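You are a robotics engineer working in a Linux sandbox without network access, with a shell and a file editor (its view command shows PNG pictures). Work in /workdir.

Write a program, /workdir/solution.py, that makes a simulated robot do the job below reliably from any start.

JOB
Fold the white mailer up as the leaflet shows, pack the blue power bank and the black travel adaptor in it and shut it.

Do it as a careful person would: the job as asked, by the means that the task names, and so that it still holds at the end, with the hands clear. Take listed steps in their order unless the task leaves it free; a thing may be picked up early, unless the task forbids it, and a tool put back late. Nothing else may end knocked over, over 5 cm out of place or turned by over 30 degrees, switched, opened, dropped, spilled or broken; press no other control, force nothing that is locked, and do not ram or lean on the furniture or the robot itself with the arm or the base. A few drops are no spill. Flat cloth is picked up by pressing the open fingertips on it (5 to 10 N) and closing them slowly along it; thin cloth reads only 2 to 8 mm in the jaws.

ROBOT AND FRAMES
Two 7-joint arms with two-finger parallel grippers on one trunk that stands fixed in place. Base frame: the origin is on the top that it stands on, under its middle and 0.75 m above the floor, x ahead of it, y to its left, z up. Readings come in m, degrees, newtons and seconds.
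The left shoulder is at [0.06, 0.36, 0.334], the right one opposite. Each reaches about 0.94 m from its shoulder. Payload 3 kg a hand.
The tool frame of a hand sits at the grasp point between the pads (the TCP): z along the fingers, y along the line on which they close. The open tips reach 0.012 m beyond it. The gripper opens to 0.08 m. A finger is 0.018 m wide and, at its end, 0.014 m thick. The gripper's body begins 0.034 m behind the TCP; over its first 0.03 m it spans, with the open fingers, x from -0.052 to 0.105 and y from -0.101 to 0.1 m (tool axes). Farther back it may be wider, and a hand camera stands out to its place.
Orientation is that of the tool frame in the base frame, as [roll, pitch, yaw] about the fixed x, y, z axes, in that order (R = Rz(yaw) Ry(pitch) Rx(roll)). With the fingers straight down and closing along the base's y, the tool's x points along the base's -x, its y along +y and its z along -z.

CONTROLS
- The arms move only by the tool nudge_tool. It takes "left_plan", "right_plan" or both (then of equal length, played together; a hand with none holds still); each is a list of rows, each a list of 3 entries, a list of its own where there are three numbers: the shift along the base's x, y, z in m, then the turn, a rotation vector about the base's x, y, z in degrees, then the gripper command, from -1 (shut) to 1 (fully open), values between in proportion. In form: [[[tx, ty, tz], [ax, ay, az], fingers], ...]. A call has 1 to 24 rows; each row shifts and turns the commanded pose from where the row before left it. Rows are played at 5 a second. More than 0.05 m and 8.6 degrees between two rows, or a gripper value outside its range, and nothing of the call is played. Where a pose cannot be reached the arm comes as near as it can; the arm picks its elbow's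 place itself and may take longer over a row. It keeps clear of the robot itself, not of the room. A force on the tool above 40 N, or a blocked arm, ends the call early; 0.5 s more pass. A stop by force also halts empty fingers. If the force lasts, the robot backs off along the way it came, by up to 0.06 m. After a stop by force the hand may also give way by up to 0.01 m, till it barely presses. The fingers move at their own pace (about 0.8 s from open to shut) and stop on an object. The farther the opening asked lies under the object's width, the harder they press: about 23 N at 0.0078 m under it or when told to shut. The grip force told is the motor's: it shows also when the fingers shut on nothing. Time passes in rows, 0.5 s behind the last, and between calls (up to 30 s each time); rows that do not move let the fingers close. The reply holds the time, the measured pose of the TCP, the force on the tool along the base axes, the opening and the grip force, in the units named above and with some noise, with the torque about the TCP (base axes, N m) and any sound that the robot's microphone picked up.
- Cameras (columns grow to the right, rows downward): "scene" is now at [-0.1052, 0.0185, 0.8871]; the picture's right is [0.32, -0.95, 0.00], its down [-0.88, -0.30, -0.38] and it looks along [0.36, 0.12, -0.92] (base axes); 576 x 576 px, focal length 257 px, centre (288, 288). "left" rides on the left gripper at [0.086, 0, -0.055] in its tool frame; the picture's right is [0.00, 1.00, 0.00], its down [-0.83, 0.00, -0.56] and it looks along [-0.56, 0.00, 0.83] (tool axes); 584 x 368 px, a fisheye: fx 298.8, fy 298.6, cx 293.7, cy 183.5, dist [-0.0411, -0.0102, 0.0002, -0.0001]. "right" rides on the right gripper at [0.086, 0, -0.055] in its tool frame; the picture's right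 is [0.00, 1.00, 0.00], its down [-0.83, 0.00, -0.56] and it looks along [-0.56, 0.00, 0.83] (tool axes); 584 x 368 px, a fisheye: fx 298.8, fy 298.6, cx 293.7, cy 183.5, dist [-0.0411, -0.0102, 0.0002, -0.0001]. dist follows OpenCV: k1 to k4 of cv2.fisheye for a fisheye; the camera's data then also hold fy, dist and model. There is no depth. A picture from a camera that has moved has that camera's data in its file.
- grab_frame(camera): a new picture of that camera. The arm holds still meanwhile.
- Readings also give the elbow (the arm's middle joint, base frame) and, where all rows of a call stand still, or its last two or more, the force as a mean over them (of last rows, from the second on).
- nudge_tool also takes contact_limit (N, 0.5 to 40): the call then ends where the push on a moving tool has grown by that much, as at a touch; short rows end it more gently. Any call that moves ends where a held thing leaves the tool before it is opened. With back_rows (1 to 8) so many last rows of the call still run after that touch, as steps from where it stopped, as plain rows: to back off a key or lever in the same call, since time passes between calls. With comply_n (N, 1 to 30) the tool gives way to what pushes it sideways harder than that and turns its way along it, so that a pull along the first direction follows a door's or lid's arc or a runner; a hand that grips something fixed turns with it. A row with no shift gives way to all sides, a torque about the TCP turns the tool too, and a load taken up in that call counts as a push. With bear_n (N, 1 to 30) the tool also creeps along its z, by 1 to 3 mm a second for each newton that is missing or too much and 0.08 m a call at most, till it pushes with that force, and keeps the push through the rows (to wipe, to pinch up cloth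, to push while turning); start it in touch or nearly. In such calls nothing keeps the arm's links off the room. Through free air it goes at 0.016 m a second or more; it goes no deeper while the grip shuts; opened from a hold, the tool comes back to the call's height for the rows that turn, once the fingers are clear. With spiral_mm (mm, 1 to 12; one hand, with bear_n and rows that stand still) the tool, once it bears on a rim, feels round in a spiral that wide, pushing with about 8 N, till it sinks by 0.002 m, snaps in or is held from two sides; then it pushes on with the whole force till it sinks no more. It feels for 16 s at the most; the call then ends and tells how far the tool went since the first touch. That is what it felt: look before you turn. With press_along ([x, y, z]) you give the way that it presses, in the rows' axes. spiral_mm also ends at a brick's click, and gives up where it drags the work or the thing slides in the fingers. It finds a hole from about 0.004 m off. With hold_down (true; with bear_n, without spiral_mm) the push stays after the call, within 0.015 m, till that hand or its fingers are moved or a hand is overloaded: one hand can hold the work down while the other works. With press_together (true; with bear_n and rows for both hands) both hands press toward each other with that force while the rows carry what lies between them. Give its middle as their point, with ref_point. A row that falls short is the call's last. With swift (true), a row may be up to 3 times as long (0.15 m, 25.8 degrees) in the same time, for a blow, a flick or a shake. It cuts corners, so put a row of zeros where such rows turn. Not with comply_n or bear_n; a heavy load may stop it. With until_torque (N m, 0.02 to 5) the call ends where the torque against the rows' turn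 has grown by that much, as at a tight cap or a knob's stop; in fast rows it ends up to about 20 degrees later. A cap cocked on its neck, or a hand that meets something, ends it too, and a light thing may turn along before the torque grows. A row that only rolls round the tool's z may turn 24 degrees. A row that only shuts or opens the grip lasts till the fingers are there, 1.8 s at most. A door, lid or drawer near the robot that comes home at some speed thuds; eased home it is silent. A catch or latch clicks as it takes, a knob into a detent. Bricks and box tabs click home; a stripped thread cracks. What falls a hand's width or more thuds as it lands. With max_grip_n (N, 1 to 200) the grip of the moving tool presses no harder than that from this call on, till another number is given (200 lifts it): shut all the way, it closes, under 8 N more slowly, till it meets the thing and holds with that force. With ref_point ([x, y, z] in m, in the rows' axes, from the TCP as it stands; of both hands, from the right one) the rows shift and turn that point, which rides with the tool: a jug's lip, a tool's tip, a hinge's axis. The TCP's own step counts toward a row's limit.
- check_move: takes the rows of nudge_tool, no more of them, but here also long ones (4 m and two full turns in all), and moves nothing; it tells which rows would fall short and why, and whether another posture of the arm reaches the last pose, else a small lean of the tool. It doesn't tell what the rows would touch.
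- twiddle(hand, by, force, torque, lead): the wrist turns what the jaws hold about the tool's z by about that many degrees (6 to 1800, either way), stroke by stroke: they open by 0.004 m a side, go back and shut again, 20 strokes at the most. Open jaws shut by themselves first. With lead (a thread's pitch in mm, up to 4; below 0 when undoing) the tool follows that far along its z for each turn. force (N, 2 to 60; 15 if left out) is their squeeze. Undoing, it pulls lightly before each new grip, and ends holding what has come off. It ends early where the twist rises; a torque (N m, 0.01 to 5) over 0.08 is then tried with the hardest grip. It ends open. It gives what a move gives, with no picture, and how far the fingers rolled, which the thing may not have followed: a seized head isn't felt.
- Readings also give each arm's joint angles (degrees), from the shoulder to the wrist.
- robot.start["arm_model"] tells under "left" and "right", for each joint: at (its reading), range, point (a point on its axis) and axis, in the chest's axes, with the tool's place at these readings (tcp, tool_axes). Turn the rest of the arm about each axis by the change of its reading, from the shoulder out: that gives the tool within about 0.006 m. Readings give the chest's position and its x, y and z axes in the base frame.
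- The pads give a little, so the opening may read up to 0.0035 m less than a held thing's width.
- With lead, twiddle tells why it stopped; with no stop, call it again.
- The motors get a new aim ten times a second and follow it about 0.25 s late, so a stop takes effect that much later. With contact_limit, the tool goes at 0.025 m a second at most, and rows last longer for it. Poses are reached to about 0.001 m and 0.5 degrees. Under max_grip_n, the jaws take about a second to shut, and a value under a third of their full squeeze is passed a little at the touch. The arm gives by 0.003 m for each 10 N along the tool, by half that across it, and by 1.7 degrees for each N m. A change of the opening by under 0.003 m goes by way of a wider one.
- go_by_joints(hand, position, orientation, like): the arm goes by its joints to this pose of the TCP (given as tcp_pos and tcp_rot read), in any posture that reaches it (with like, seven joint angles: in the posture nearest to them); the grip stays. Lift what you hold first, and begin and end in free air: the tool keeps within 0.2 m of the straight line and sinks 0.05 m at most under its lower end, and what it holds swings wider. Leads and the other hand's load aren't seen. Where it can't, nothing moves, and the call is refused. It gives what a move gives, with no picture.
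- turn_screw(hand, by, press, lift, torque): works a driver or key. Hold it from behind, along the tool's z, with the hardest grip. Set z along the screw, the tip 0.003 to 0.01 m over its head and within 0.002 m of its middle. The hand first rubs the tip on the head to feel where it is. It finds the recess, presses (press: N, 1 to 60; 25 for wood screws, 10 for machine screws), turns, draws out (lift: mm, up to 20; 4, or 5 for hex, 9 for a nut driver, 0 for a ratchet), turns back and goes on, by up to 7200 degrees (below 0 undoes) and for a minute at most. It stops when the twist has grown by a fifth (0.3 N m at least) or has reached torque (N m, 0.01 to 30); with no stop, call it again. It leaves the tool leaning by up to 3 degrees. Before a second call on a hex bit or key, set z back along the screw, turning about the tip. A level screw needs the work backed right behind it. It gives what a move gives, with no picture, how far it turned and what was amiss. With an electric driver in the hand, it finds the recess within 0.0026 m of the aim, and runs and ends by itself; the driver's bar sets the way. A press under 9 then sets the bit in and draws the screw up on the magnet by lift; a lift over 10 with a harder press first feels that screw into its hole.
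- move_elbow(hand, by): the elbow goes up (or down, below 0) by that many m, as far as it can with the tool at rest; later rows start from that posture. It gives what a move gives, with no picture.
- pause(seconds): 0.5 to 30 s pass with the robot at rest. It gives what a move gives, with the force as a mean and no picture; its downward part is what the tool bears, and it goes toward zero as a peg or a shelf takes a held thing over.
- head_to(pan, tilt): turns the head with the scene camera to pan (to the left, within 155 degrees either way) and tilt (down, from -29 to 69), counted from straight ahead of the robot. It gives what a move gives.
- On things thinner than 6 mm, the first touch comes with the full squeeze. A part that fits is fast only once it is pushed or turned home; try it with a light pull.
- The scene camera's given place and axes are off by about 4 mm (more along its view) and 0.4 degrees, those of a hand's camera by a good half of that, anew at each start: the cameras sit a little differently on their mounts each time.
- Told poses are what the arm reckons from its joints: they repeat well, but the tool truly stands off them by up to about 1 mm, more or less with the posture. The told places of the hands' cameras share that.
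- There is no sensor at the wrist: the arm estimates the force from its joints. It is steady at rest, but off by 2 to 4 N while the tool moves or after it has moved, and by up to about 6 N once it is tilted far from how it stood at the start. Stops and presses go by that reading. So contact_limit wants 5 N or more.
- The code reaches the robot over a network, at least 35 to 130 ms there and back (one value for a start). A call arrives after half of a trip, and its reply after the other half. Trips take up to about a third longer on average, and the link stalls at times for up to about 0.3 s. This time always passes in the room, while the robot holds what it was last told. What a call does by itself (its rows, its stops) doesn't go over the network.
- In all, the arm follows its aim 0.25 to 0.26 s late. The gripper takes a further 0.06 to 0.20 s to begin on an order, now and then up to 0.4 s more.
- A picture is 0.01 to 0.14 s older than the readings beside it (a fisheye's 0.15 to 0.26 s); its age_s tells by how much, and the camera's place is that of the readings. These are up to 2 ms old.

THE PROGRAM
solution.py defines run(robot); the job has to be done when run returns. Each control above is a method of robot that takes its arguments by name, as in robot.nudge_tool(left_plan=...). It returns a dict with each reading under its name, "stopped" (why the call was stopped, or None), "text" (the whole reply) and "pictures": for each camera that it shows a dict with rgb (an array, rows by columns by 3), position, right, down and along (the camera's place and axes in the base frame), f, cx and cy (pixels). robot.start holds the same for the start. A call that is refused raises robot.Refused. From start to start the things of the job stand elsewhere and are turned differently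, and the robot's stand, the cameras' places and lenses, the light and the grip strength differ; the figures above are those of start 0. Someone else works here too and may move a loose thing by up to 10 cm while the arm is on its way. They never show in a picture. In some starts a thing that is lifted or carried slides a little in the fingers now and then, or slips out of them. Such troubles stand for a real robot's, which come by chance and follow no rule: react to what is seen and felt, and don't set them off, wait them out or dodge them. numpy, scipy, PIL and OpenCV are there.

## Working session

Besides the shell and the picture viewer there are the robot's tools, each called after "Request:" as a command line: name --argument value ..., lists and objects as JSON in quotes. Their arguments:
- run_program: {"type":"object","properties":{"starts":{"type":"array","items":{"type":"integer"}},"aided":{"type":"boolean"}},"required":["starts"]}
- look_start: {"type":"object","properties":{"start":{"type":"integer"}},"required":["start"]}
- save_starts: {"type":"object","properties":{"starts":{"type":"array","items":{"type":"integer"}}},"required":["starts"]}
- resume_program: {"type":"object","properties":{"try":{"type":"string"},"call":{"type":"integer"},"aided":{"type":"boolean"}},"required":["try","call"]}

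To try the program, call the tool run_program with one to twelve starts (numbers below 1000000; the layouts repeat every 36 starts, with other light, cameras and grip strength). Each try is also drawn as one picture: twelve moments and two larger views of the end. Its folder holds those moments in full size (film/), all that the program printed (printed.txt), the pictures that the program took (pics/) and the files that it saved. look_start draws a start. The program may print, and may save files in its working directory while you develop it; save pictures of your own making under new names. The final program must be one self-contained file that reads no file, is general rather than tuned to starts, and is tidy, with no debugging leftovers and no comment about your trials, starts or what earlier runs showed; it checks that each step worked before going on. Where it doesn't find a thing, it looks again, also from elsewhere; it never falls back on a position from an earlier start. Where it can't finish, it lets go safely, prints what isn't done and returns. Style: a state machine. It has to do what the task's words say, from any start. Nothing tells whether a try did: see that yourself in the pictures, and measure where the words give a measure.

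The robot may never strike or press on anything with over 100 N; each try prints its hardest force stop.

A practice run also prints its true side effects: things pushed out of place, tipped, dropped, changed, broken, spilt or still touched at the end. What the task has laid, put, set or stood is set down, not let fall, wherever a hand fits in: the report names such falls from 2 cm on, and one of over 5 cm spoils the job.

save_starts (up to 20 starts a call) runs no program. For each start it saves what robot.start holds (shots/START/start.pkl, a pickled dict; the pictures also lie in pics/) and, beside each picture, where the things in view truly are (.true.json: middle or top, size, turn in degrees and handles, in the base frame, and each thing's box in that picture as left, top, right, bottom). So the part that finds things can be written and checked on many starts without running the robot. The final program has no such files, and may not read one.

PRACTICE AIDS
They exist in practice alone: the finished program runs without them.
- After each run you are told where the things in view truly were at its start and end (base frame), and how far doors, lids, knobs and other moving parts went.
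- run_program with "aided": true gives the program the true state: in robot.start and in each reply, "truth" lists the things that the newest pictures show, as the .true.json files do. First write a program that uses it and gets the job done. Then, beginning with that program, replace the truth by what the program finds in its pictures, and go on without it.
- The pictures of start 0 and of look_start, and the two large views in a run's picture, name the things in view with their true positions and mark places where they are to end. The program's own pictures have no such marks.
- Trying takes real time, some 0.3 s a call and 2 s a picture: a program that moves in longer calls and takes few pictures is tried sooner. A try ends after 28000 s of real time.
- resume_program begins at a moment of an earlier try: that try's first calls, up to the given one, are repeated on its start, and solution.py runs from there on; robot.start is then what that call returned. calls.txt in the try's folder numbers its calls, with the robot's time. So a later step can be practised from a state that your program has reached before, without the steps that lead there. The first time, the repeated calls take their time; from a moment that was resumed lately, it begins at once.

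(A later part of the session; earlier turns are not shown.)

```bash
cd /workdir; ls; ls dev dev/src; wc -l dev/src/*.py dev/*.py
```

```text
__pycache__
dev
pics
runs
shots
solution.py
start0
tmp
dev:
build.sh
cam.py
devtools.py
e1.py
e10.py
e11.py
e2.py
e3.py
e4.py
e5.py
e6.py
e7.py
e8.py
e9.py
fitcol.py
fold.py
kin.py
last.sh
lib.py
logs.sh
mk.sh
off.py
push.py
short.sh
src
src_old
steps.py
steps2.py
steps3.py
steps4.py
titems.py
tpush.py
x1.py
x2.py
x3.py
x4.py
x5.py
x6.py
x7.py
x8.py
x9.py
y1.py
y2.py
y3.py
y4.py
y5.py
y6.py
y7.py
y8.py
y9.py
z1.py

dev/src:
a_geo.py
b_arm.py
c_blank.py
f_items.py
g_slide.py
h_fold.py
    76 dev/src/a_geo.py
   305 dev/src/b_arm.py
   161 dev/src/c_blank.py
   115 dev/src/f_items.py
    78 dev/src/g_slide.py
   435 dev/src/h_fold.py
    13 dev/cam.py
    95 dev/devtools.py
    17 dev/e1.py
    25 dev/e10.py
    14 dev/e11.py
    15 dev/e2.py
    24 dev/e3.py
    36 dev/e4.py
    32 dev/e5.py
    25 dev/e6.py
    25 dev/e7.py
    30 dev/e8.py
    16 dev/e9.py
    26 dev/fitcol.py
    37 dev/fold.py
    30 dev/kin.py
    70 dev/lib.py
    10 dev/off.py
    79 dev/push.py
   106 dev/steps.py
    49 dev/steps2.py
    66 dev/steps3.py
    39 dev/steps4.py
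    32 dev/titems.py
    22 dev/tpush.py
    14 dev/x1.py
    49 dev/x2.py
    13 dev/x3.py
    25 dev/x4.py
    56 dev/x5.py
    18 dev/x6.py
    10 dev/x7.py
    10 dev/x8.py
    15 dev/x9.py
    62 dev/y1.py
    60 dev/y2.py
    13 dev/y3.py
    21 dev/y4.py
     8 dev/y5.py
    11 dev/y6.py
    31 dev/y7.py
    17 dev/y8.py
    15 dev/y9.py
    16 dev/z1.py
  2567 total
```

```bash
cd /workdir/dev/src; cat a_geo.py b_arm.py
```

```text
import math
import re
from collections import namedtuple

import cv2
import numpy as np
from scipy.spatial.transform import Rotation

# ---------------------------------------------------------------------------- geometry

Pose = namedtuple("Pose", "p R")
HANDS = ("left", "right")
SIDE = {"left": 1, "right": -1}
OTHER = {"left": "right", "right": "left"}
UP = np.array([0.0, 0.0, 1.0])
DOWN = np.diag([-1.0, 1.0, -1.0])
TIP = 0.0124
TIP_CORNERS = np.array([(x, y, TIP) for x in (-0.009, 0.009) for y in (-0.0145, 0.0145)])


class Trouble(Exception):
    """A step that did not work."""


def vec(*values):
    return np.array(values, float)


def heading(degrees):
    return vec(math.cos(math.radians(degrees)), math.sin(math.radians(degrees)), 0)


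def bearing(v):
    return math.degrees(math.atan2(v[1], v[0]))


def wrap(degrees, middle=0.0):
    return (degrees - middle + 180) % 360 - 180 + middle


def about(axis, degrees):
    return Rotation.from_rotvec(np.asarray(axis) * degrees, degrees=True).as_matrix()


def turned(v, degrees):
    """Plane vectors turned about the origin; broadcasts."""
    c, s = np.cos(np.radians(degrees)), np.sin(np.radians(degrees))
    return np.stack([c * v[..., 0] - s * v[..., 1], s * v[..., 0] + c * v[..., 1]], -1)


def attitude(yaw, lean=0.0, toward=0.0):
    """Fingers down with the camera on the side opposite to yaw, the wrist leaning toward a bearing."""
    return about(heading(toward + 90), lean) @ about(UP, yaw) @ DOWN


def extent(R, direction):
    """How far the shut fingertips stand out from the TCP along a direction."""
    return float((TIP_CORNERS @ R.T @ direction).max())


def tip_over(point, height, R):
    """The pose with the shut fingertips over a point and their lowest corner at a height."""
    p = vec(point[0], point[1], 0) - R[:, 2] * TIP
    p[2] = height + extent(R, -UP)
    return Pose(p, R)


def shifted(pose, shift):
    return Pose(pose.p + shift, pose.R)


def between(a, b):
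    """The shift and the turn that lead from one pose to another."""
    return b.p - a.p, Rotation.from_matrix(b.R @ a.R.T).as_rotvec(degrees=True)


# ---------------------------------------------------------------------------- model of the arms

FOOT = {"left": vec(0.06, 0.36, 0), "right": vec(0.06, -0.36, 0)}
JOINT_LOW = vec(-164, -99, -164, 6, -164, -33, -209)
JOINT_HIGH = vec(164, 99, 164, 174, 164, 179, 119)
LINKS = ((0, 0.333, 0), (0, 0, -90), (0, 0.316, 90), (0.0825, 0, 90), (-0.0825, 0.384, -90), (0, 0, 90),
         (0.088, 0, 90))
# Capsules (link, end, end, radius); link 7 is the tool frame.
CAPSULES = ((0, (0, 0, -0.27), (0, 0, -0.2), 0.075), (0, (0, 0, -0.15), (0, 0, 0), 0.06),
            (0, (0, -0.07, 0), (0, 0.07, 0), 0.06), (2, (0, 0, -0.22), (0, 0, -0.07), 0.06),
            (2, (0.0825, -0.06, 0), (0.0825, 0.06, 0), 0.055), (4, (0, 0, -0.32), (0, 0, -0.2), 0.055),
            (4, (0, -0.04, -0.2), (0, -0.085, -0.05), 0.04), (4, (0, 0, 0), (0, -0.08, 0), 0.05),
            (5, (0.088, -0.01, 0), (0.088, 0.04, 0), 0.046), (6, (0, 0, 0.06), (0, 0, 0.09), 0.045),
            (7, (0, -0.075, -0.068), (0, 0.075, -0.068), 0.034), (7, (0.04, 0, -0.09), (0.088, 0, -0.062), 0.022))
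BALLS_EACH = 5
WRIST_BALLS = slice(6 * BALLS_EACH, None)
POST = np.array([(0, 0, 0.02, 0.05)] + [(x, 0, 0.085, 0.032) for x in (-0.08, -0.04, 0, 0.025, 0.048)]
                + [(-0.16 * (z - 0.1), 0, z, 0.022) for z in np.arange(0.12, 0.85, 0.03)])


def link_frames(hand, q):
    m = -SIDE[hand]
    angles = np.radians([m * q[0], q[1], m * q[2], -q[3], m * q[4], 180 - q[5], m * q[6] + 180])
    frame, frames = np.eye(4), []
    frame[:3, 3] = FOOT[hand] + 0.001 * UP
    for (a, d, twist), angle in zip(LINKS, angles):
        ct, st = math.cos(math.radians(twist)), math.sin(math.radians(twist))
        c, s = math.cos(angle), math.sin(angle)
        frame = frame @ np.array([[c, -s, 0, a], [s * ct, c * ct, -st, -st * d], [s * st, c * st, ct, ct * d],
                                  [0, 0, 0, 1]])
        frames.append(frame)
    tool = frame.copy()
    tool[:3, 3] += 0.2072 * frame[:3, 2]
    return frames + [tool]


def polar(hand, pose):
    """A pose as seen from the arm's foot: bearing, radius, height, twist of the hand and its lean."""
    offset = pose.p - FOOT[hand]
    azimuth = bearing(offset)
    R = about(UP, -azimuth) @ pose.R
    axis = np.cross(UP, -R[:, 2])
    lean = axis * math.degrees(math.acos(np.clip(-R[2, 2], -1, 1))) / max(np.linalg.norm(axis), 1e-9)
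    level = about(lean, -1) @ R
    twist = wrap(bearing(-level[:, 0]), -45 * SIDE[hand])
    return vec(azimuth, math.hypot(*offset[:2]), pose.p[2], twist, lean[0], lean[1])


def from_polar(hand, values):
    azimuth, radius, height, twist, lean_x, lean_y = values
    R = about(UP, azimuth) @ about(vec(lean_x, lean_y, 0), 1) @ about(UP, twist) @ DOWN
    return Pose(FOOT[hand] + radius * heading(azimuth) + height * UP, R)


def posture(hand, pose):
    """Joint angles with the elbow up that reach a pose, or None."""
    m = -SIDE[hand]
    azimuth, _, _, twist, _, _ = polar(hand, pose)
    q = vec(m * azimuth, 15, 0, 145, 0, 20, np.clip(-m * twist, -205, 115))
    for i in range(40):
        frames = link_frames(hand, q)
        tool = frames[7]
        error = np.r_[pose.p - tool[:3, 3], 0.3 * Rotation.from_matrix(pose.R @ tool[:3, :3].T).as_rotvec()]
        if i > 8 and np.linalg.norm(error) < 1e-4:
            return q
        axes = np.array([f[:3, 2] for f in frames[:7]]) * vec(m, 1, m, -1, m, -1, m)[:, None]
        arms = tool[:3, 3] - np.array([f[:3, 3] for f in frames[:7]])
        jacobian = np.vstack([np.cross(axes, arms).T, 0.3 * axes.T])
        inverse = jacobian.T @ np.linalg.inv(jacobian @ jacobian.T + 1e-5 * np.eye(6))
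        change = np.degrees(inverse @ error)
        if i < 8:
            change -= 0.6 * (np.eye(7) - inverse @ jacobian) @ (q * vec(0, 0, 1, 0, 1, 0, 0))
        q = np.clip(q + change * min(1, 20 / max(np.abs(change).max(), 1e-9)), JOINT_LOW, JOINT_HIGH)
    return None


def balls(hand, q):
    """The arm as balls: rows of x, y, z, radius."""
    frames, rows = link_frames(hand, q), []
    for link, a, b, radius in CAPSULES:
        points = np.linspace(a, b, BALLS_EACH) @ frames[link][:3, :3].T + frames[link][:3, 3]
        rows.append(np.c_[points, np.full(BALLS_EACH, radius)])
    return np.vstack(rows)


def gap_between(a, b):
    return float((np.linalg.norm(a[:, None, :3] - b[None, :, :3], axis=2) - a[:, None, 3] - b[None, :, 3]).min())


def clearance(hand, q, other_q):
    """The least room between an arm and its own foot, the post and the other arm."""
    own = balls(hand, q)
    return min(gap_between(own[WRIST_BALLS], own[:3 * BALLS_EACH]),
               gap_between(own, np.vstack([POST, balls(OTHER[hand], other_q)])))


# ---------------------------------------------------------------------------- moving the arms

OPEN = 0.08
HOVER = 0.2
ROOMY = 0.33


def above(hand, pose, height):
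    """The place at a height over a pose, moved away from the arm's foot where it would be cramped."""
    x, y, _ = pose.p - FOOT[hand]
    if math.hypot(x, y) < ROOMY:
        x, y = (math.sqrt(ROOMY ** 2 - y ** 2), y) if abs(y) < 0.25 else vec(x, y) * ROOMY / math.hypot(x, y)
    return Pose(FOOT[hand] + (x, y, height), pose.R)


def rest_pose(hand):
    return Pose(FOOT[hand] + vec(0.36, 0, 0.26), attitude(0))


REST_POSTURE = {hand: posture(hand, rest_pose(hand)) for hand in HANDS}


class Rig:
    """Keeps track of the commanded poses and turns paths of poses into rows."""

    def __init__(self, robot):
        self.robot = robot
        self.reading = robot.start
        self.aim = {hand: self.pose(hand) for hand in HANDS}
        self.opening = {hand: self.gap(hand) for hand in HANDS}
        self.walls = (-1.0, 1.0)
        self.clicks = 0

    def call(self, name, **arguments):
        reply = getattr(self.robot, name)(**arguments)
        if "time_s" in reply:
            self.reading = reply
            self.clicks += reply["text"].count("click")
        return reply

    def pose(self, hand):
        R = Rotation.from_euler("xyz", self.reading[hand + "_tcp_rot"], degrees=True).as_matrix()
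        return Pose(vec(*self.reading[hand + "_tcp_pos"]), R)

    def joints(self, hand):
        return vec(*self.reading[hand + "_joint angles"])

    def force(self, hand):
        return vec(*self.reading[hand + "_contact_force"])

    def gap(self, hand):
        return self.reading[hand + "_finger_gap"]

    def spaced(self, paths, step):
        """The paths cut into poses that lie no more than a row apart."""
        poses = {hand: [self.aim[hand]] for hand in paths}
        for i in range(max(len(path) for path in paths.values())):
            moves = {hand: between(poses[hand][-1], path[min(i, len(path) - 1)]) for hand, path in paths.items()}
            count = max(1, *(math.ceil(max(np.linalg.norm(shift) / step, np.linalg.norm(turn) / 8.4) - 1e-6)
                             for shift, turn in moves.values()))
            for hand, (shift, turn) in moves.items():
                p, R = poses[hand][-1]
                poses[hand] += [Pose(p + shift * k / count, about(turn, k / count) @ R) for k in range(1, count + 1)]
        return {hand: path[1:] for hand, path in poses.items()}

    def play(self, poses, options):
        """Plays poses as rows; gives the number of the row at which it stopped, or None."""
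        count = len(next(iter(poses.values())))
        size = math.ceil(count / math.ceil(count / 24))
        for first in range(0, count, size):
            plans = {}
            for hand, path in poses.items():
                part = [self.aim[hand]] + path[first:first + size]
                fingers = float(np.clip(2 * self.opening[hand] / OPEN - 1, -1, 1))
                plans[hand + "_plan"] = [[v.tolist() for v in between(a, b)] + [fingers] for a, b in zip(part, part[1:])]
                self.aim[hand] = part[-1]
            reply = self.call("nudge_tool", **plans, **options)
            if reply["stopped"] or "out of reach" in reply["text"]:
                self.aim.update({hand: self.pose(hand) for hand in (HANDS if reply["stopped"] else poses)})
                row = re.search(r"in row (\d+)", reply["stopped"] or "")
                return first + (int(row.group(1)) if row else size) - 1
        return None

    def move(self, paths, step=0.048, wait=0, **options):
        """Plays a pose or a list of poses for each hand named; False if it was stopped or fell short.

        A hand that stands by takes up its press again after a stop. After a mere jolt the rest is tried more slowly.
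        """
        paths = {hand: [path] if isinstance(path, Pose) else path for hand, path in paths.items()}
        standing = {hand: self.aim[hand] for hand in HANDS if hand not in paths}
        for attempt in range(3):
            poses = {hand: path + path[-1:] * wait for hand, path in self.spaced(paths, step).items()}
            row = self.play(poses, options)
            if row is None:
                return True
            reason = self.reading["stopped"] or ""
            jolt = "passed its limit" in reason and max(np.linalg.norm(self.force(hand)) for hand in HANDS) < 30
            for hand, press in standing.items():
                for _ in range(3):
                    if np.linalg.norm(self.aim[hand].p - press.p) > 0.0005:
                        self.play(self.spaced({hand: [press]}, 0.0015), {})
            if "contact_limit" in options or not (jolt or "left the tool" in reason):
                break
            off = sum(np.linalg.norm([pose.p - self.aim[hand].p for pose in path[:row + 1]], axis=1)
                      for hand, path in poses.items())
            paths = {hand: path[int(np.argmin(off)):] for hand, path in poses.items()}
            step = min(step, 0.02) / 2
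        return False

    def must(self, paths, **options):
        if not self.move(paths, **options):
            raise Trouble("a move was stopped or fell short")

    def feel(self, hand, pose, step=0.001, limit=5):
        """Moves a hand toward a pose; True if it touched something on the way."""
        return not self.move({hand: pose}, step=step, contact_limit=limit)

    def grip(self, hand, opening, **options):
        self.opening[hand] = opening
        self.move({hand: self.aim[hand]}, **options)

    def dwell(self, seconds=3):
        self.call("pause", seconds=seconds)

    def by(self, hand, shift, **options):
        return self.move({hand: shifted(self.aim[hand], shift)}, **options)

    def travel(self, hand, goal):
        """Takes a hand through free air by its joints, which also puts its elbow right."""
        q = posture(hand, goal)
        if q is None:
            raise Trouble("the %s hand does not reach there" % hand)
        if np.linalg.norm(self.aim[hand].p - goal.p) > 0.002 or np.abs(q - self.joints(hand)).max() > 8:
            try:
                reply = self.call("go_by_joints", hand=hand, position=goal.p.tolist(), like=q.tolist(),
                                  orientation=Rotation.from_matrix(goal.R).as_euler("xyz", degrees=True).tolist())
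                self.aim[hand] = self.pose(hand) if reply["stopped"] else goal
            except self.robot.Refused:
                self.swing(hand, goal)
        if np.linalg.norm(self.pose(hand).p - goal.p) > 0.005:
            self.must({hand: goal}, step=0.03)

    def swing(self, hand, goal):
        """Takes a hand round its own foot."""
        ends = polar(hand, self.aim[hand]), polar(hand, goal)
        self.must({hand: [from_polar(hand, values) for values in np.linspace(*ends, 16)[1:]]})

    def hover(self, hand, pose, opening):
        self.opening[hand] = opening
        self.travel(hand, above(hand, pose, max(HOVER, pose.p[2] + 0.03)))

    def descend(self, poses, over):
        """Brings hovering hands down to that far over their poses."""
        self.must({hand: [above(hand, pose, min(self.aim[hand].p[2], pose.p[2] + over + 0.02)),
                          shifted(pose, over * UP)] for hand, pose in poses.items()}, step=0.025)

    def leave(self, *hands, over=0.03):
        """Lifts hands straight up by that much, and then on to where they hover."""
        paths = {}
        for hand in hands:
            pose = self.aim[hand]
            clear = pose.p[2] + over + 0.02
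            if pose.p[2] < HOVER - 0.01:
                paths[hand] = [shifted(pose, over / 2 * UP), shifted(pose, over * UP), above(hand, pose, clear),
                               above(hand, pose, max(HOVER, clear))]
        if paths:
            self.must(paths)

    def rest(self, *hands):
        for hand in hands:
            self.travel(hand, rest_pose(hand))

    def press(self, hand, pose):
        """Holds card down under fingertips that are to stand on it at a pose."""
        self.descend({hand: pose}, 0.003)
        self.must({hand: shifted(pose, -0.005 * UP)}, step=0.0015)

    def seat(self, poses):
        """Feels for the table under fingertips and sets them just clear of it; gives their heights."""
        self.descend(poses, 0.003)
        self.must({hand: shifted(pose, -0.003 * UP) for hand, pose in poses.items()}, step=0.001, wait=2)
        felt = {hand: self.pose(hand).p[2] - pose.p[2] for hand, pose in poses.items()}
        if max(felt.values()) > 0.002:
            raise Trouble("a fingertip came down on something")
        heights = {hand: (height if height > -0.002 else 0.0004) + 0.0008 for hand, height in felt.items()}
        self.must({hand: shifted(pose, heights[hand] * UP) for hand, pose in poses.items()}, wait=1)
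        return heights

    def let_go(self, *hands):
        """Opens what is pinched and takes the hands up."""
        for hand in hands:
            if self.aim[hand].p[2] < HOVER - 0.01:
                if self.gap(hand) > 0.0015:
                    self.grip(hand, min(OPEN, self.gap(hand) + 0.016), max_grip_n=200)
                self.by(hand, 0.04 * UP, step=0.01)
                self.move({hand: above(hand, self.aim[hand], max(HOVER, self.aim[hand].p[2]))}, step=0.025)

    def ease(self, hand, pose):
        """How far a pose keeps from the joints' ends and from the rest of the robot: 1 is ample, under 0 too little."""
        q = posture(hand, pose)
        if q is None:
            return -1.0
        joints = min((q - JOINT_LOW).min(), (JOINT_HIGH - q).min() + 2, (q[5] + 4) * 1.2, (100 - abs(q[4])) / 2)
        room = clearance(hand, q, REST_POSTURE[OTHER[hand]])
        body = balls(hand, q)
        walls = min((body[:, 1] - body[:, 3]).min() - self.walls[0], self.walls[1] - (body[:, 1] + body[:, 3]).max())
        return min(1.0, (joints - 4) / 12, (room - 0.012) / 0.03, walls / 0.02)
```

```bash
cd /workdir/dev/src; cat c_blank.py f_items.py g_slide.py
```

```text
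# ---------------------------------------------------------------------------- the blank and the room

# The mailer's frame: X along the front wall, Y from the middle of the bottom toward the lid.
CARD = 0.003
HALF_OUTLINE = np.array([
    (0.012, -0.134), (0.090, -0.134), (0.090, -0.132), (0.121, -0.130), (0.146, -0.116), (0.146, -0.0628),
    (0.166, -0.0628), (0.166, -0.0588), (0.243, -0.056), (0.243, 0.056), (0.166, 0.0588), (0.166, 0.0628),
    (0.146, 0.0628), (0.146, 0.116), (0.121, 0.130), (0.090, 0.132), (0.082, 0.137), (0.093, 0.138), (0.105, 0.144),
    (0.121, 0.157), (0.133, 0.170), (0.145, 0.187), (0.145, 0.224), (0.082, 0.246), (0.082, 0.253), (0.0765, 0.253),
    (0.0765, 0.298), (0.071, 0.312), (0.057, 0.318)])
OUTLINE = np.vstack([HALF_OUTLINE, HALF_OUTLINE[::-1] * (-1, 1)])
MIDDLE = vec(0, 0.061)


class Place(namedtuple("Place", "x y yaw")):
    """Where a thing lies on the table."""

    def at(self, X=0.0, Y=0.0, z=0.0):
        return vec(self.x, self.y, z) + X * heading(self.yaw) + Y * heading(self.yaw + 90)

    def spread(self, points):
        return turned(points, self.yaw) + (self.x, self.y)

    def moved(self, shift):
        return Place(self.x + shift[0], self.y + shift[1], self.yaw)


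class Room:
    """A map of the table: its bounds and what else lies on it."""

    CELL = 0.01
    CORNER = vec(-0.6, -1.0)
    SHAPE = (150, 210)

    def __init__(self, table, clutter):
        self.table = table
        self.clutter = clutter
        self.update([])

    @classmethod
    def cells(cls):
        return np.stack(np.indices(cls.SHAPE), -1) * cls.CELL + cls.CORNER

    def update(self, outlines):
        taken = self.clutter.astype(np.uint8)
        for outline in outlines:
            cv2.fillPoly(taken, [np.round((outline - self.CORNER) / self.CELL)[:, ::-1].astype(np.int32)], 1)
        self.free = self.CELL * (cv2.distanceTransform(1 - taken, cv2.DIST_L2, 5).clip(0, 100)
                                 - cv2.distanceTransform(taken, cv2.DIST_L2, 5))

    def distance(self, points):
        """From points to the nearest thing on the table."""
        index = np.clip(np.round((points[..., :2] - self.CORNER) / self.CELL), 0, np.array(self.SHAPE) - 1).astype(int)
        return self.free[index[..., 0], index[..., 1]]

    def inside(self, points):
        """From points to the table's edge; below 0 beyond it."""
        x0, x1, y0, y1 = self.table
        x, y = points[..., 0], points[..., 1]
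        return np.minimum(np.minimum(x - x0, x1 - x), np.minimum(y - y0, y1 - y))


# ---------------------------------------------------------------------------- planning how the flat blank slides

GYRATION = 0.15
PUSH_LENGTHS = vec(0.008, 0.016, 0.026, 0.04, 0.06, 0.08, 0.105, 0.13, 0.16, 0.19, 0.22, 0.25)
RIM = OUTLINE[[3, 4, 8, 9, 21, 22, 27, 28]]
RIM = np.vstack([RIM, RIM * (-1, 1), [(0, -0.134), (0, 0.318), (0.243, 0), (-0.243, 0)]]) - MIDDLE
Pushes = namedtuple("Pushes", "way turn shift tip")


def edge_pushes():
    """For seats of a fingertip round the blank and lengths of a push: how the blank and the tip move."""
    seats = []
    for a, b, count in (((0.035, -0.134), (0.095, -0.134), 3), ((0.146, -0.101), (0.146, -0.095), 1),
                        ((0.185, -0.058), (0.22, -0.057), 2), ((0.243, -0.035), (0.243, 0.035), 3),
                        ((0.22, 0.057), (0.185, 0.058), 2), ((0.146, 0.095), (0.146, 0.101), 1),
                        ((0.145, 0.205), (0.145, 0.21), 1), ((0.125, 0.231), (0.115, 0.2345), 1),
                        ((0.0765, 0.285), (0.0765, 0.29), 1), ((0.04, 0.318), (0.0, 0.318), 2)):
        inward = heading(bearing(np.subtract(b, a)) + 90)[:2]
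        seats += [(point - 0.012 * inward, inward, (-14, 0, 14)) for point in np.linspace(a, b, count)]
    for point, way, spread in (((0.158, -0.075), 135, 50), ((0.158, 0.075), -135, 50), ((0.127, 0.143), -174, 50),
                               ((0.089, 0.256), -145, 40)):
        seats.append((vec(*point), heading(way)[:2], np.linspace(-spread, spread, 5)))
    seats += [(point * (-1, 1), way * (-1, 1), slants) for point, way, slants in seats if point[0] > 1e-6]
    seat, way, force = np.array([(point - MIDDLE, way, turned(way, slant))
                                 for point, way, slants in seats for slant in slants]).transpose(1, 0, 2)
    spin = (seat[:, 0] * force[:, 1] - seat[:, 1] * force[:, 0]) / GYRATION ** 2
    spin[np.abs(spin) < 1e-3] = 1e-3
    speed = np.linalg.norm(force + spin[:, None] * turned(seat, 90), axis=1)
    turn = np.degrees((spin / speed)[:, None] * PUSH_LENGTHS)
    pole = (turned(force, 90) / spin[:, None])[:, None]
    shift = pole - turned(pole, turn)
    tip = np.concatenate([(seat - 0.03 * way)[:, None], seat[:, None], shift + turned(seat[:, None], turn)], 1)
    return Pushes(way, turn, shift, tip)


PUSHES = edge_pushes()


def within_reach(hand, points, room):
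    """Where an upright hand can work on the table."""
    radius = np.linalg.norm(points - FOOT[hand][:2], axis=-1)
    x, outward = points[..., 0], points[..., 1] * SIDE[hand]
    return ((radius > 0.32) & (radius < 0.72) & (x > np.where(outward > 0.15, 0.2, 0.15)) & (outward > -0.16)
            & (outward < 0.62) & (room.distance(points) > 0.035))


def plan_slide(place, goal, room):
    """The first move of a cheap series of pushes on the edge, which turn, and drags, which shift.

    Gives (None, shift, None) for a drag and (hand, path of the fingertip, bearing of its way in) for a push.
    """
    def middle(p):
        return np.r_[p.spread(MIDDLE), p.yaw]

    def risk(states):
        rim = states[:, None, :2] + turned(RIM[None], states[:, 2:])
        hit = np.maximum(0.02 - room.distance(rim).min(1), 0)
        overhang = np.maximum(-room.inside(rim).min(1) - 0.08, 0)
        return (hit / 0.015) ** 2 + (overhang / 0.04) ** 2

    start, end = middle(place), middle(goal)
    if abs(wrap(start[2] - end[2])) < 2:
        return None, end[:2] - start[:2], None
    spots = np.array([(x, y) for x in np.arange(0.11, 0.26, 0.035) for y in np.arange(-0.16, 0.17, 0.08)] + [end[:2]])
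    states, cost, first = start[None], np.zeros(1), None
    best_cost, best_move = math.inf, None
    for _ in range(8):
        tips = states[:, None, None, :2] + turned(PUSHES.tip[None], states[:, 2][:, None, None])
        left, right = (np.logical_and.accumulate(within_reach(hand, tips, room), 2)[:, :, 2:] for hand in HANDS)
        i, j, k = np.nonzero(left | right)
        pushed = np.c_[states[i, :2] + turned(PUSHES.shift[j, k], states[i, 2]), states[i, 2] + PUSHES.turn[j, k]]
        risks = np.zeros(left.shape)
        risks[i, j, k] = risk(pushed)
        push_cost = cost[i] + 1 + np.maximum.accumulate(risks, 2)[i, j, k] + 0.6 * (PUSH_LENGTHS[k] / 0.25) ** 2
        use_right = right[i, j, k] & (~left[i, j, k] | (tips[i, j, 1, 1] + tips[i, j, k + 2, 1] > 0))
        m, n = np.indices((len(states), len(spots))).reshape(2, -1)
        dragged = np.c_[spots[n], states[m, 2]]
        way = np.linalg.norm((dragged - states[m])[:, :2], axis=1)
        drag_cost = (cost[m] + 0.7 + way / 0.1 + np.maximum(risk(dragged), risk((dragged + states[m]) / 2))
                     + 10 * (way < 0.02))
        first = np.vstack([np.c_[j, k, use_right], np.c_[n, n * 0 - 1, n * 0]]) if first is None else first[np.r_[i, m]]
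        states, cost = np.vstack([pushed, dragged]), np.r_[push_cost, drag_cost]
        askew = np.abs(wrap(states[:, 2] - end[2]))
        remainder = np.linalg.norm((states - end)[:, :2], axis=1) / 0.1
        total = cost + remainder + np.where(askew < 3.4, askew / 3.4, 50 + askew / 3)
        if total.min() < best_cost:
            best_cost, best_move = total.min(), first[total.argmin()]
        order = np.argsort(cost + 0.7 * remainder + askew / 17)[:3000]
        distinct = np.unique(np.round(states[order] / (0.03, 0.04, 11.5)).astype(int), axis=0, return_index=True)[1]
        keep = order[np.sort(distinct)[:30]]
        states, cost, first = states[keep], cost[keep], first[keep]
        if cost.min() + 1 > best_cost:
            break
    j, k, hand = best_move
    if k < 0:
        return None, spots[j] - start[:2], None
    return HANDS[hand], start[:2] + turned(PUSHES.tip[j, :k + 3], place.yaw), bearing(PUSHES.way[j]) + place.yaw


# ---------------------------------------------------------------------------- handling the two items

Item = namedtuple("Item", "name width length height")
BANK = Item("blue power bank", 0.054, 0.1, 0.022)
ADAPTOR = Item("black travel adaptor", 0.05, 0.056, 0.026)
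Grasp = namedtuple("Grasp", "hand R across")


def footprint(item, place):
    return place.spread(np.array([(-1, -1), (1, -1), (1, 1), (-1, 1)]) * (item.width / 2, item.length / 2))


class Handler:
    """Picks the items up and sets them down."""

    def __init__(self, rig, eyes):
        self.rig, self.eyes = rig, eyes

    def choose_grasp(self, item, place):
        options = []
        for hand in HANDS:
            radius = np.linalg.norm(place.at() - FOOT[hand])
            for turn in (90, 270) if item.length > 0.06 else (0, 90, 180, 270):
                across = item.width if turn % 180 else item.length
                for skew in (0, -15, 15):
                    for lean in (0, 14, 28, 40):
                        yaw = place.yaw + turn + skew
                        if radius < 0.75:
                            options.append((lean + 1.5 * abs(skew) + 25 * (radius > 0.45) + 100 * across,
                                            Grasp(hand, attitude(yaw, lean, yaw), across)))
        for _, grasp in sorted(options, key=lambda option: option[0]):
            pose = tip_over(place.at(), 0.004, grasp.R)
            if all(self.rig.ease(grasp.hand, shifted(pose, rise * UP)) > 0.3 for rise in (0, 0.08)):
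                return grasp
        return None

    def draw_out(self, item, place):
        """Drags an item that no grasp reaches away from the nearer arm's foot, by a fingertip on its top."""
        hand = min(HANDS, key=lambda name: np.linalg.norm(place.at() - FOOT[name]))
        outward = bearing(place.at() - FOOT[hand])
        way = 0.07 * heading(outward * 0.4)
        for hand in (hand, OTHER[hand]):
            for lean in (25, 35, 45):
                for toward in (outward, outward * 0.7, outward * 0.4, 0):
                    start = tip_over(place.at(), item.height, attitude(toward, lean, toward))
                    if all(self.rig.ease(hand, shifted(start, shift)) > 0.3 for shift in (0, way, 0.08 * UP)):
                        self.rig.reach(hand, start, opening=0)
                        self.rig.by(hand, -0.0025 * UP, step=0.002)
                        self.rig.by(hand, way, step=0.005)
                        self.rig.by(hand, 0.08 * UP)
                        return
        raise Trouble("the %s is out of reach" % item.name)

    def pick(self, item, depth):
        """Grips an item with the fingertips that far below its top and lifts it; gives the grasp and its place."""
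        rig = self.rig
        for _ in range(6):
            rig.rest(*HANDS)
            place = self.eyes.item(item)
            grasp = self.choose_grasp(item, place)
            if grasp is None:
                self.draw_out(item, place)
                continue
            hand = grasp.hand
            rig.opening[hand] = OPEN
            rig.swing({hand: tip_over(place.at(), item.height + 0.06, grasp.R)})
            seen = self.eyes.item_near(item, place, hand)
            if seen is None or np.linalg.norm(seen.at() - place.at()) > 0.02 or abs(seen.yaw - place.yaw) > 12:
                continue
            R = about(UP, seen.yaw - place.yaw) @ grasp.R
            rig.move({hand: tip_over(seen.at(), item.height + 0.01, R)})
            if rig.move({hand: tip_over(seen.at(), item.height - depth, R)}, step=0.005, contact_limit=8):
                rig.grip(hand, 0)
                if self.holds(grasp) and rig.by(hand, 0.045 * UP, step=0.015) and self.holds(grasp):
                    return grasp._replace(R=R), seen
                rig.move({hand: tip_over(seen.at(), item.height - depth, R)}, step=0.01, contact_limit=8)
                rig.grip(hand, OPEN)
            rig.by(hand, 0.06 * UP)
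        raise Trouble("the %s could not be picked up" % item.name)

    def holds(self, grasp):
        return abs(self.rig.gap(grasp.hand) - grasp.across + 0.001) < 0.006

    def parking_pose(self, grasp, height):
        """The nearest free spot at the side of the table that the hand reaches with ease."""
        room, hand = self.eyes.room, grasp.hand
        spots = Room.cells()[::2, ::2].reshape(-1, 2)
        radius = np.linalg.norm(spots - FOOT[hand][:2], axis=1)
        margin = np.minimum(room.distance(spots) - 0.02, room.inside(spots))
        cost = (np.abs(radius - 0.38) + 4 * np.maximum(0.09 - margin, 0)
                + 2 * np.maximum(0.52 - spots[:, 1] * SIDE[hand], 0))
        cost[(margin < 0.055) | (radius < 0.32) | (spots[:, 0] < 0.1)] = math.inf
        for i in np.argsort(cost)[:30]:
            pose = tip_over(spots[i], height, attitude(0))
            lean = math.degrees(math.acos(min(1, -grasp.R[2, 2])))
            yaw = bearing(pose.p - FOOT[hand])
            pose = tip_over(spots[i], height, attitude(yaw, lean, yaw))
            if cost[i] < math.inf and self.rig.ease(hand, pose) > 0.3:
                return pose
        raise Trouble("there is no room to put an item aside")

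    def put_aside(self, item, blank):
        rig = self.rig
        grasp, _ = self.pick(item, item.height - 0.004)
        others = [footprint(other, self.eyes.places[other]) for other in (BANK, ADAPTOR) if other != item]
        self.eyes.room.update(others + [blank.spread(OUTLINE)])
        pose = self.parking_pose(grasp, 0.004)
        rig.swing({grasp.hand: shifted(pose, 0.045 * UP)})
        if self.holds(grasp):
            rig.move({grasp.hand: shifted(pose, 0.012 * UP)}, step=0.015)
            rig.move({grasp.hand: shifted(pose, -0.001 * UP)}, step=0.003, contact_limit=7)
        rig.grip(grasp.hand, OPEN)
        rig.by(grasp.hand, 0.07 * UP)


# ---------------------------------------------------------------------------- sliding the mailer

class Slider:
    """Shifts and turns the mailer on the table with a shut hand."""

    def __init__(self, rig, eyes):
        self.rig, self.eyes = rig, eyes

    def push(self, hand, path, way_in):
        rig = self.rig
        ends = (path[0], path[len(path) // 2], path[-1])
        turn = wrap(bearing(path[-1] - path[-2]) - bearing(path[2] - path[1])) if len(path) > 3 else 0

        def poses(yaw, points, height):
            return [tip_over(point, height, attitude(yaw + turn * share))
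                    for point, share in zip(points, np.linspace(0, 1, len(points)))]

        def comfort(yaw):
            return min(rig.ease(hand, pose) for pose in poses(yaw, ends, 0)) - abs(wrap(yaw)) / 1000

        yaw = max((way_in + quarter for quarter in (0, 90, 180, 270)), key=comfort)
        rig.rest(OTHER[hand])
        rig.reach(hand, poses(yaw, ends, 0.0008)[0], opening=0, slow=0.006)
        rig.move({hand: poses(yaw, path, 0.0008)}, step=0.009)
        away = path[-2] - path[-1]
        rig.move({hand: [shifted(rig.aim[hand], np.r_[0.004 * away / np.linalg.norm(away), rise])
                         for rise in (0.003, 0.07)]})

    def drag_pose(self, spots, shift):
        """The first of the spots that a hand, on a corner of its fingertip, can take along the shift."""
        best = (-math.inf, None, None)
        for rank, spot in enumerate(spots):
            for hand in sorted(HANDS, key=lambda name: (spot[1] + shift[1] / 2) * SIDE[name]):
                outward = bearing(spot + shift / 2 - FOOT[hand])
                for toward in (outward / 2, 0, outward):
                    pose = tip_over(spot, CARD, attitude(toward + 30 * SIDE[hand], 22, toward))
                    ease = min(self.rig.ease(hand, shifted(pose, move)) for move in (0, shift))
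                    best = max(best, (min(ease, 0.5) - 0.01 * rank, hand, pose), key=lambda option: option[0])
                    if ease >= 0.5:
                        return hand, pose
        if best[0] < 0:
            raise Trouble("no hand reaches the mailer")
        return best[1:]

    def drag(self, spots, shift):
        rig = self.rig
        shift = vec(shift[0], shift[1], 0)
        shift *= min(1.25, 0.16 / np.linalg.norm(shift))
        hand, pose = self.drag_pose(spots, shift)
        rig.rest(OTHER[hand])
        rig.reach(hand, pose, opening=0)
        if rig.by(hand, -0.003 * UP, step=0.002):
            rig.by(hand, shift, step=0.004)
        rig.by(hand, 0.07 * UP)

    def slide_flat(self, goal):
        room = self.eyes.room
        for _ in range(30):
            self.rig.rest(*HANDS)
            place = self.eyes.blank()
            if abs(place.x - goal.x) < 0.008 and abs(place.y - goal.y) < 0.015 and abs(wrap(place.yaw - goal.yaw)) < 3.4:
                return place
            room.update([footprint(item, self.eyes.places[item]) for item in (BANK, ADAPTOR)])
            hand, path, way_in = plan_slide(place, goal, room)
            if hand:
                self.push(hand, path, way_in)
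                continue
            offsets = np.array([(X, Y) for X in np.arange(-0.2, 0.21, 0.025) for Y in np.arange(-0.105, 0.29, 0.025)])
            offsets = offsets[[cv2.pointPolygonTest(OUTLINE.astype(np.float32), (X, Y), True) > 0.02 for X, Y in offsets]]
            spots = place.spread(offsets)
            arm = spots - place.spread(MIDDLE)
            aside = np.abs(arm[:, 0] * path[1] - arm[:, 1] * path[0]) / np.linalg.norm(path)
            usable = np.all([(room.inside(points) > 0.02) & (points[:, 0] > 0.125) for points in (spots, spots + path)], 0)
            order = np.argsort(3 * aside + np.linalg.norm(arm, axis=1) + 10 * ~usable)[:12]
            self.drag([np.r_[spot, 0] for spot in spots[order]], path)
        raise Trouble("the blank did not come to its place")
```

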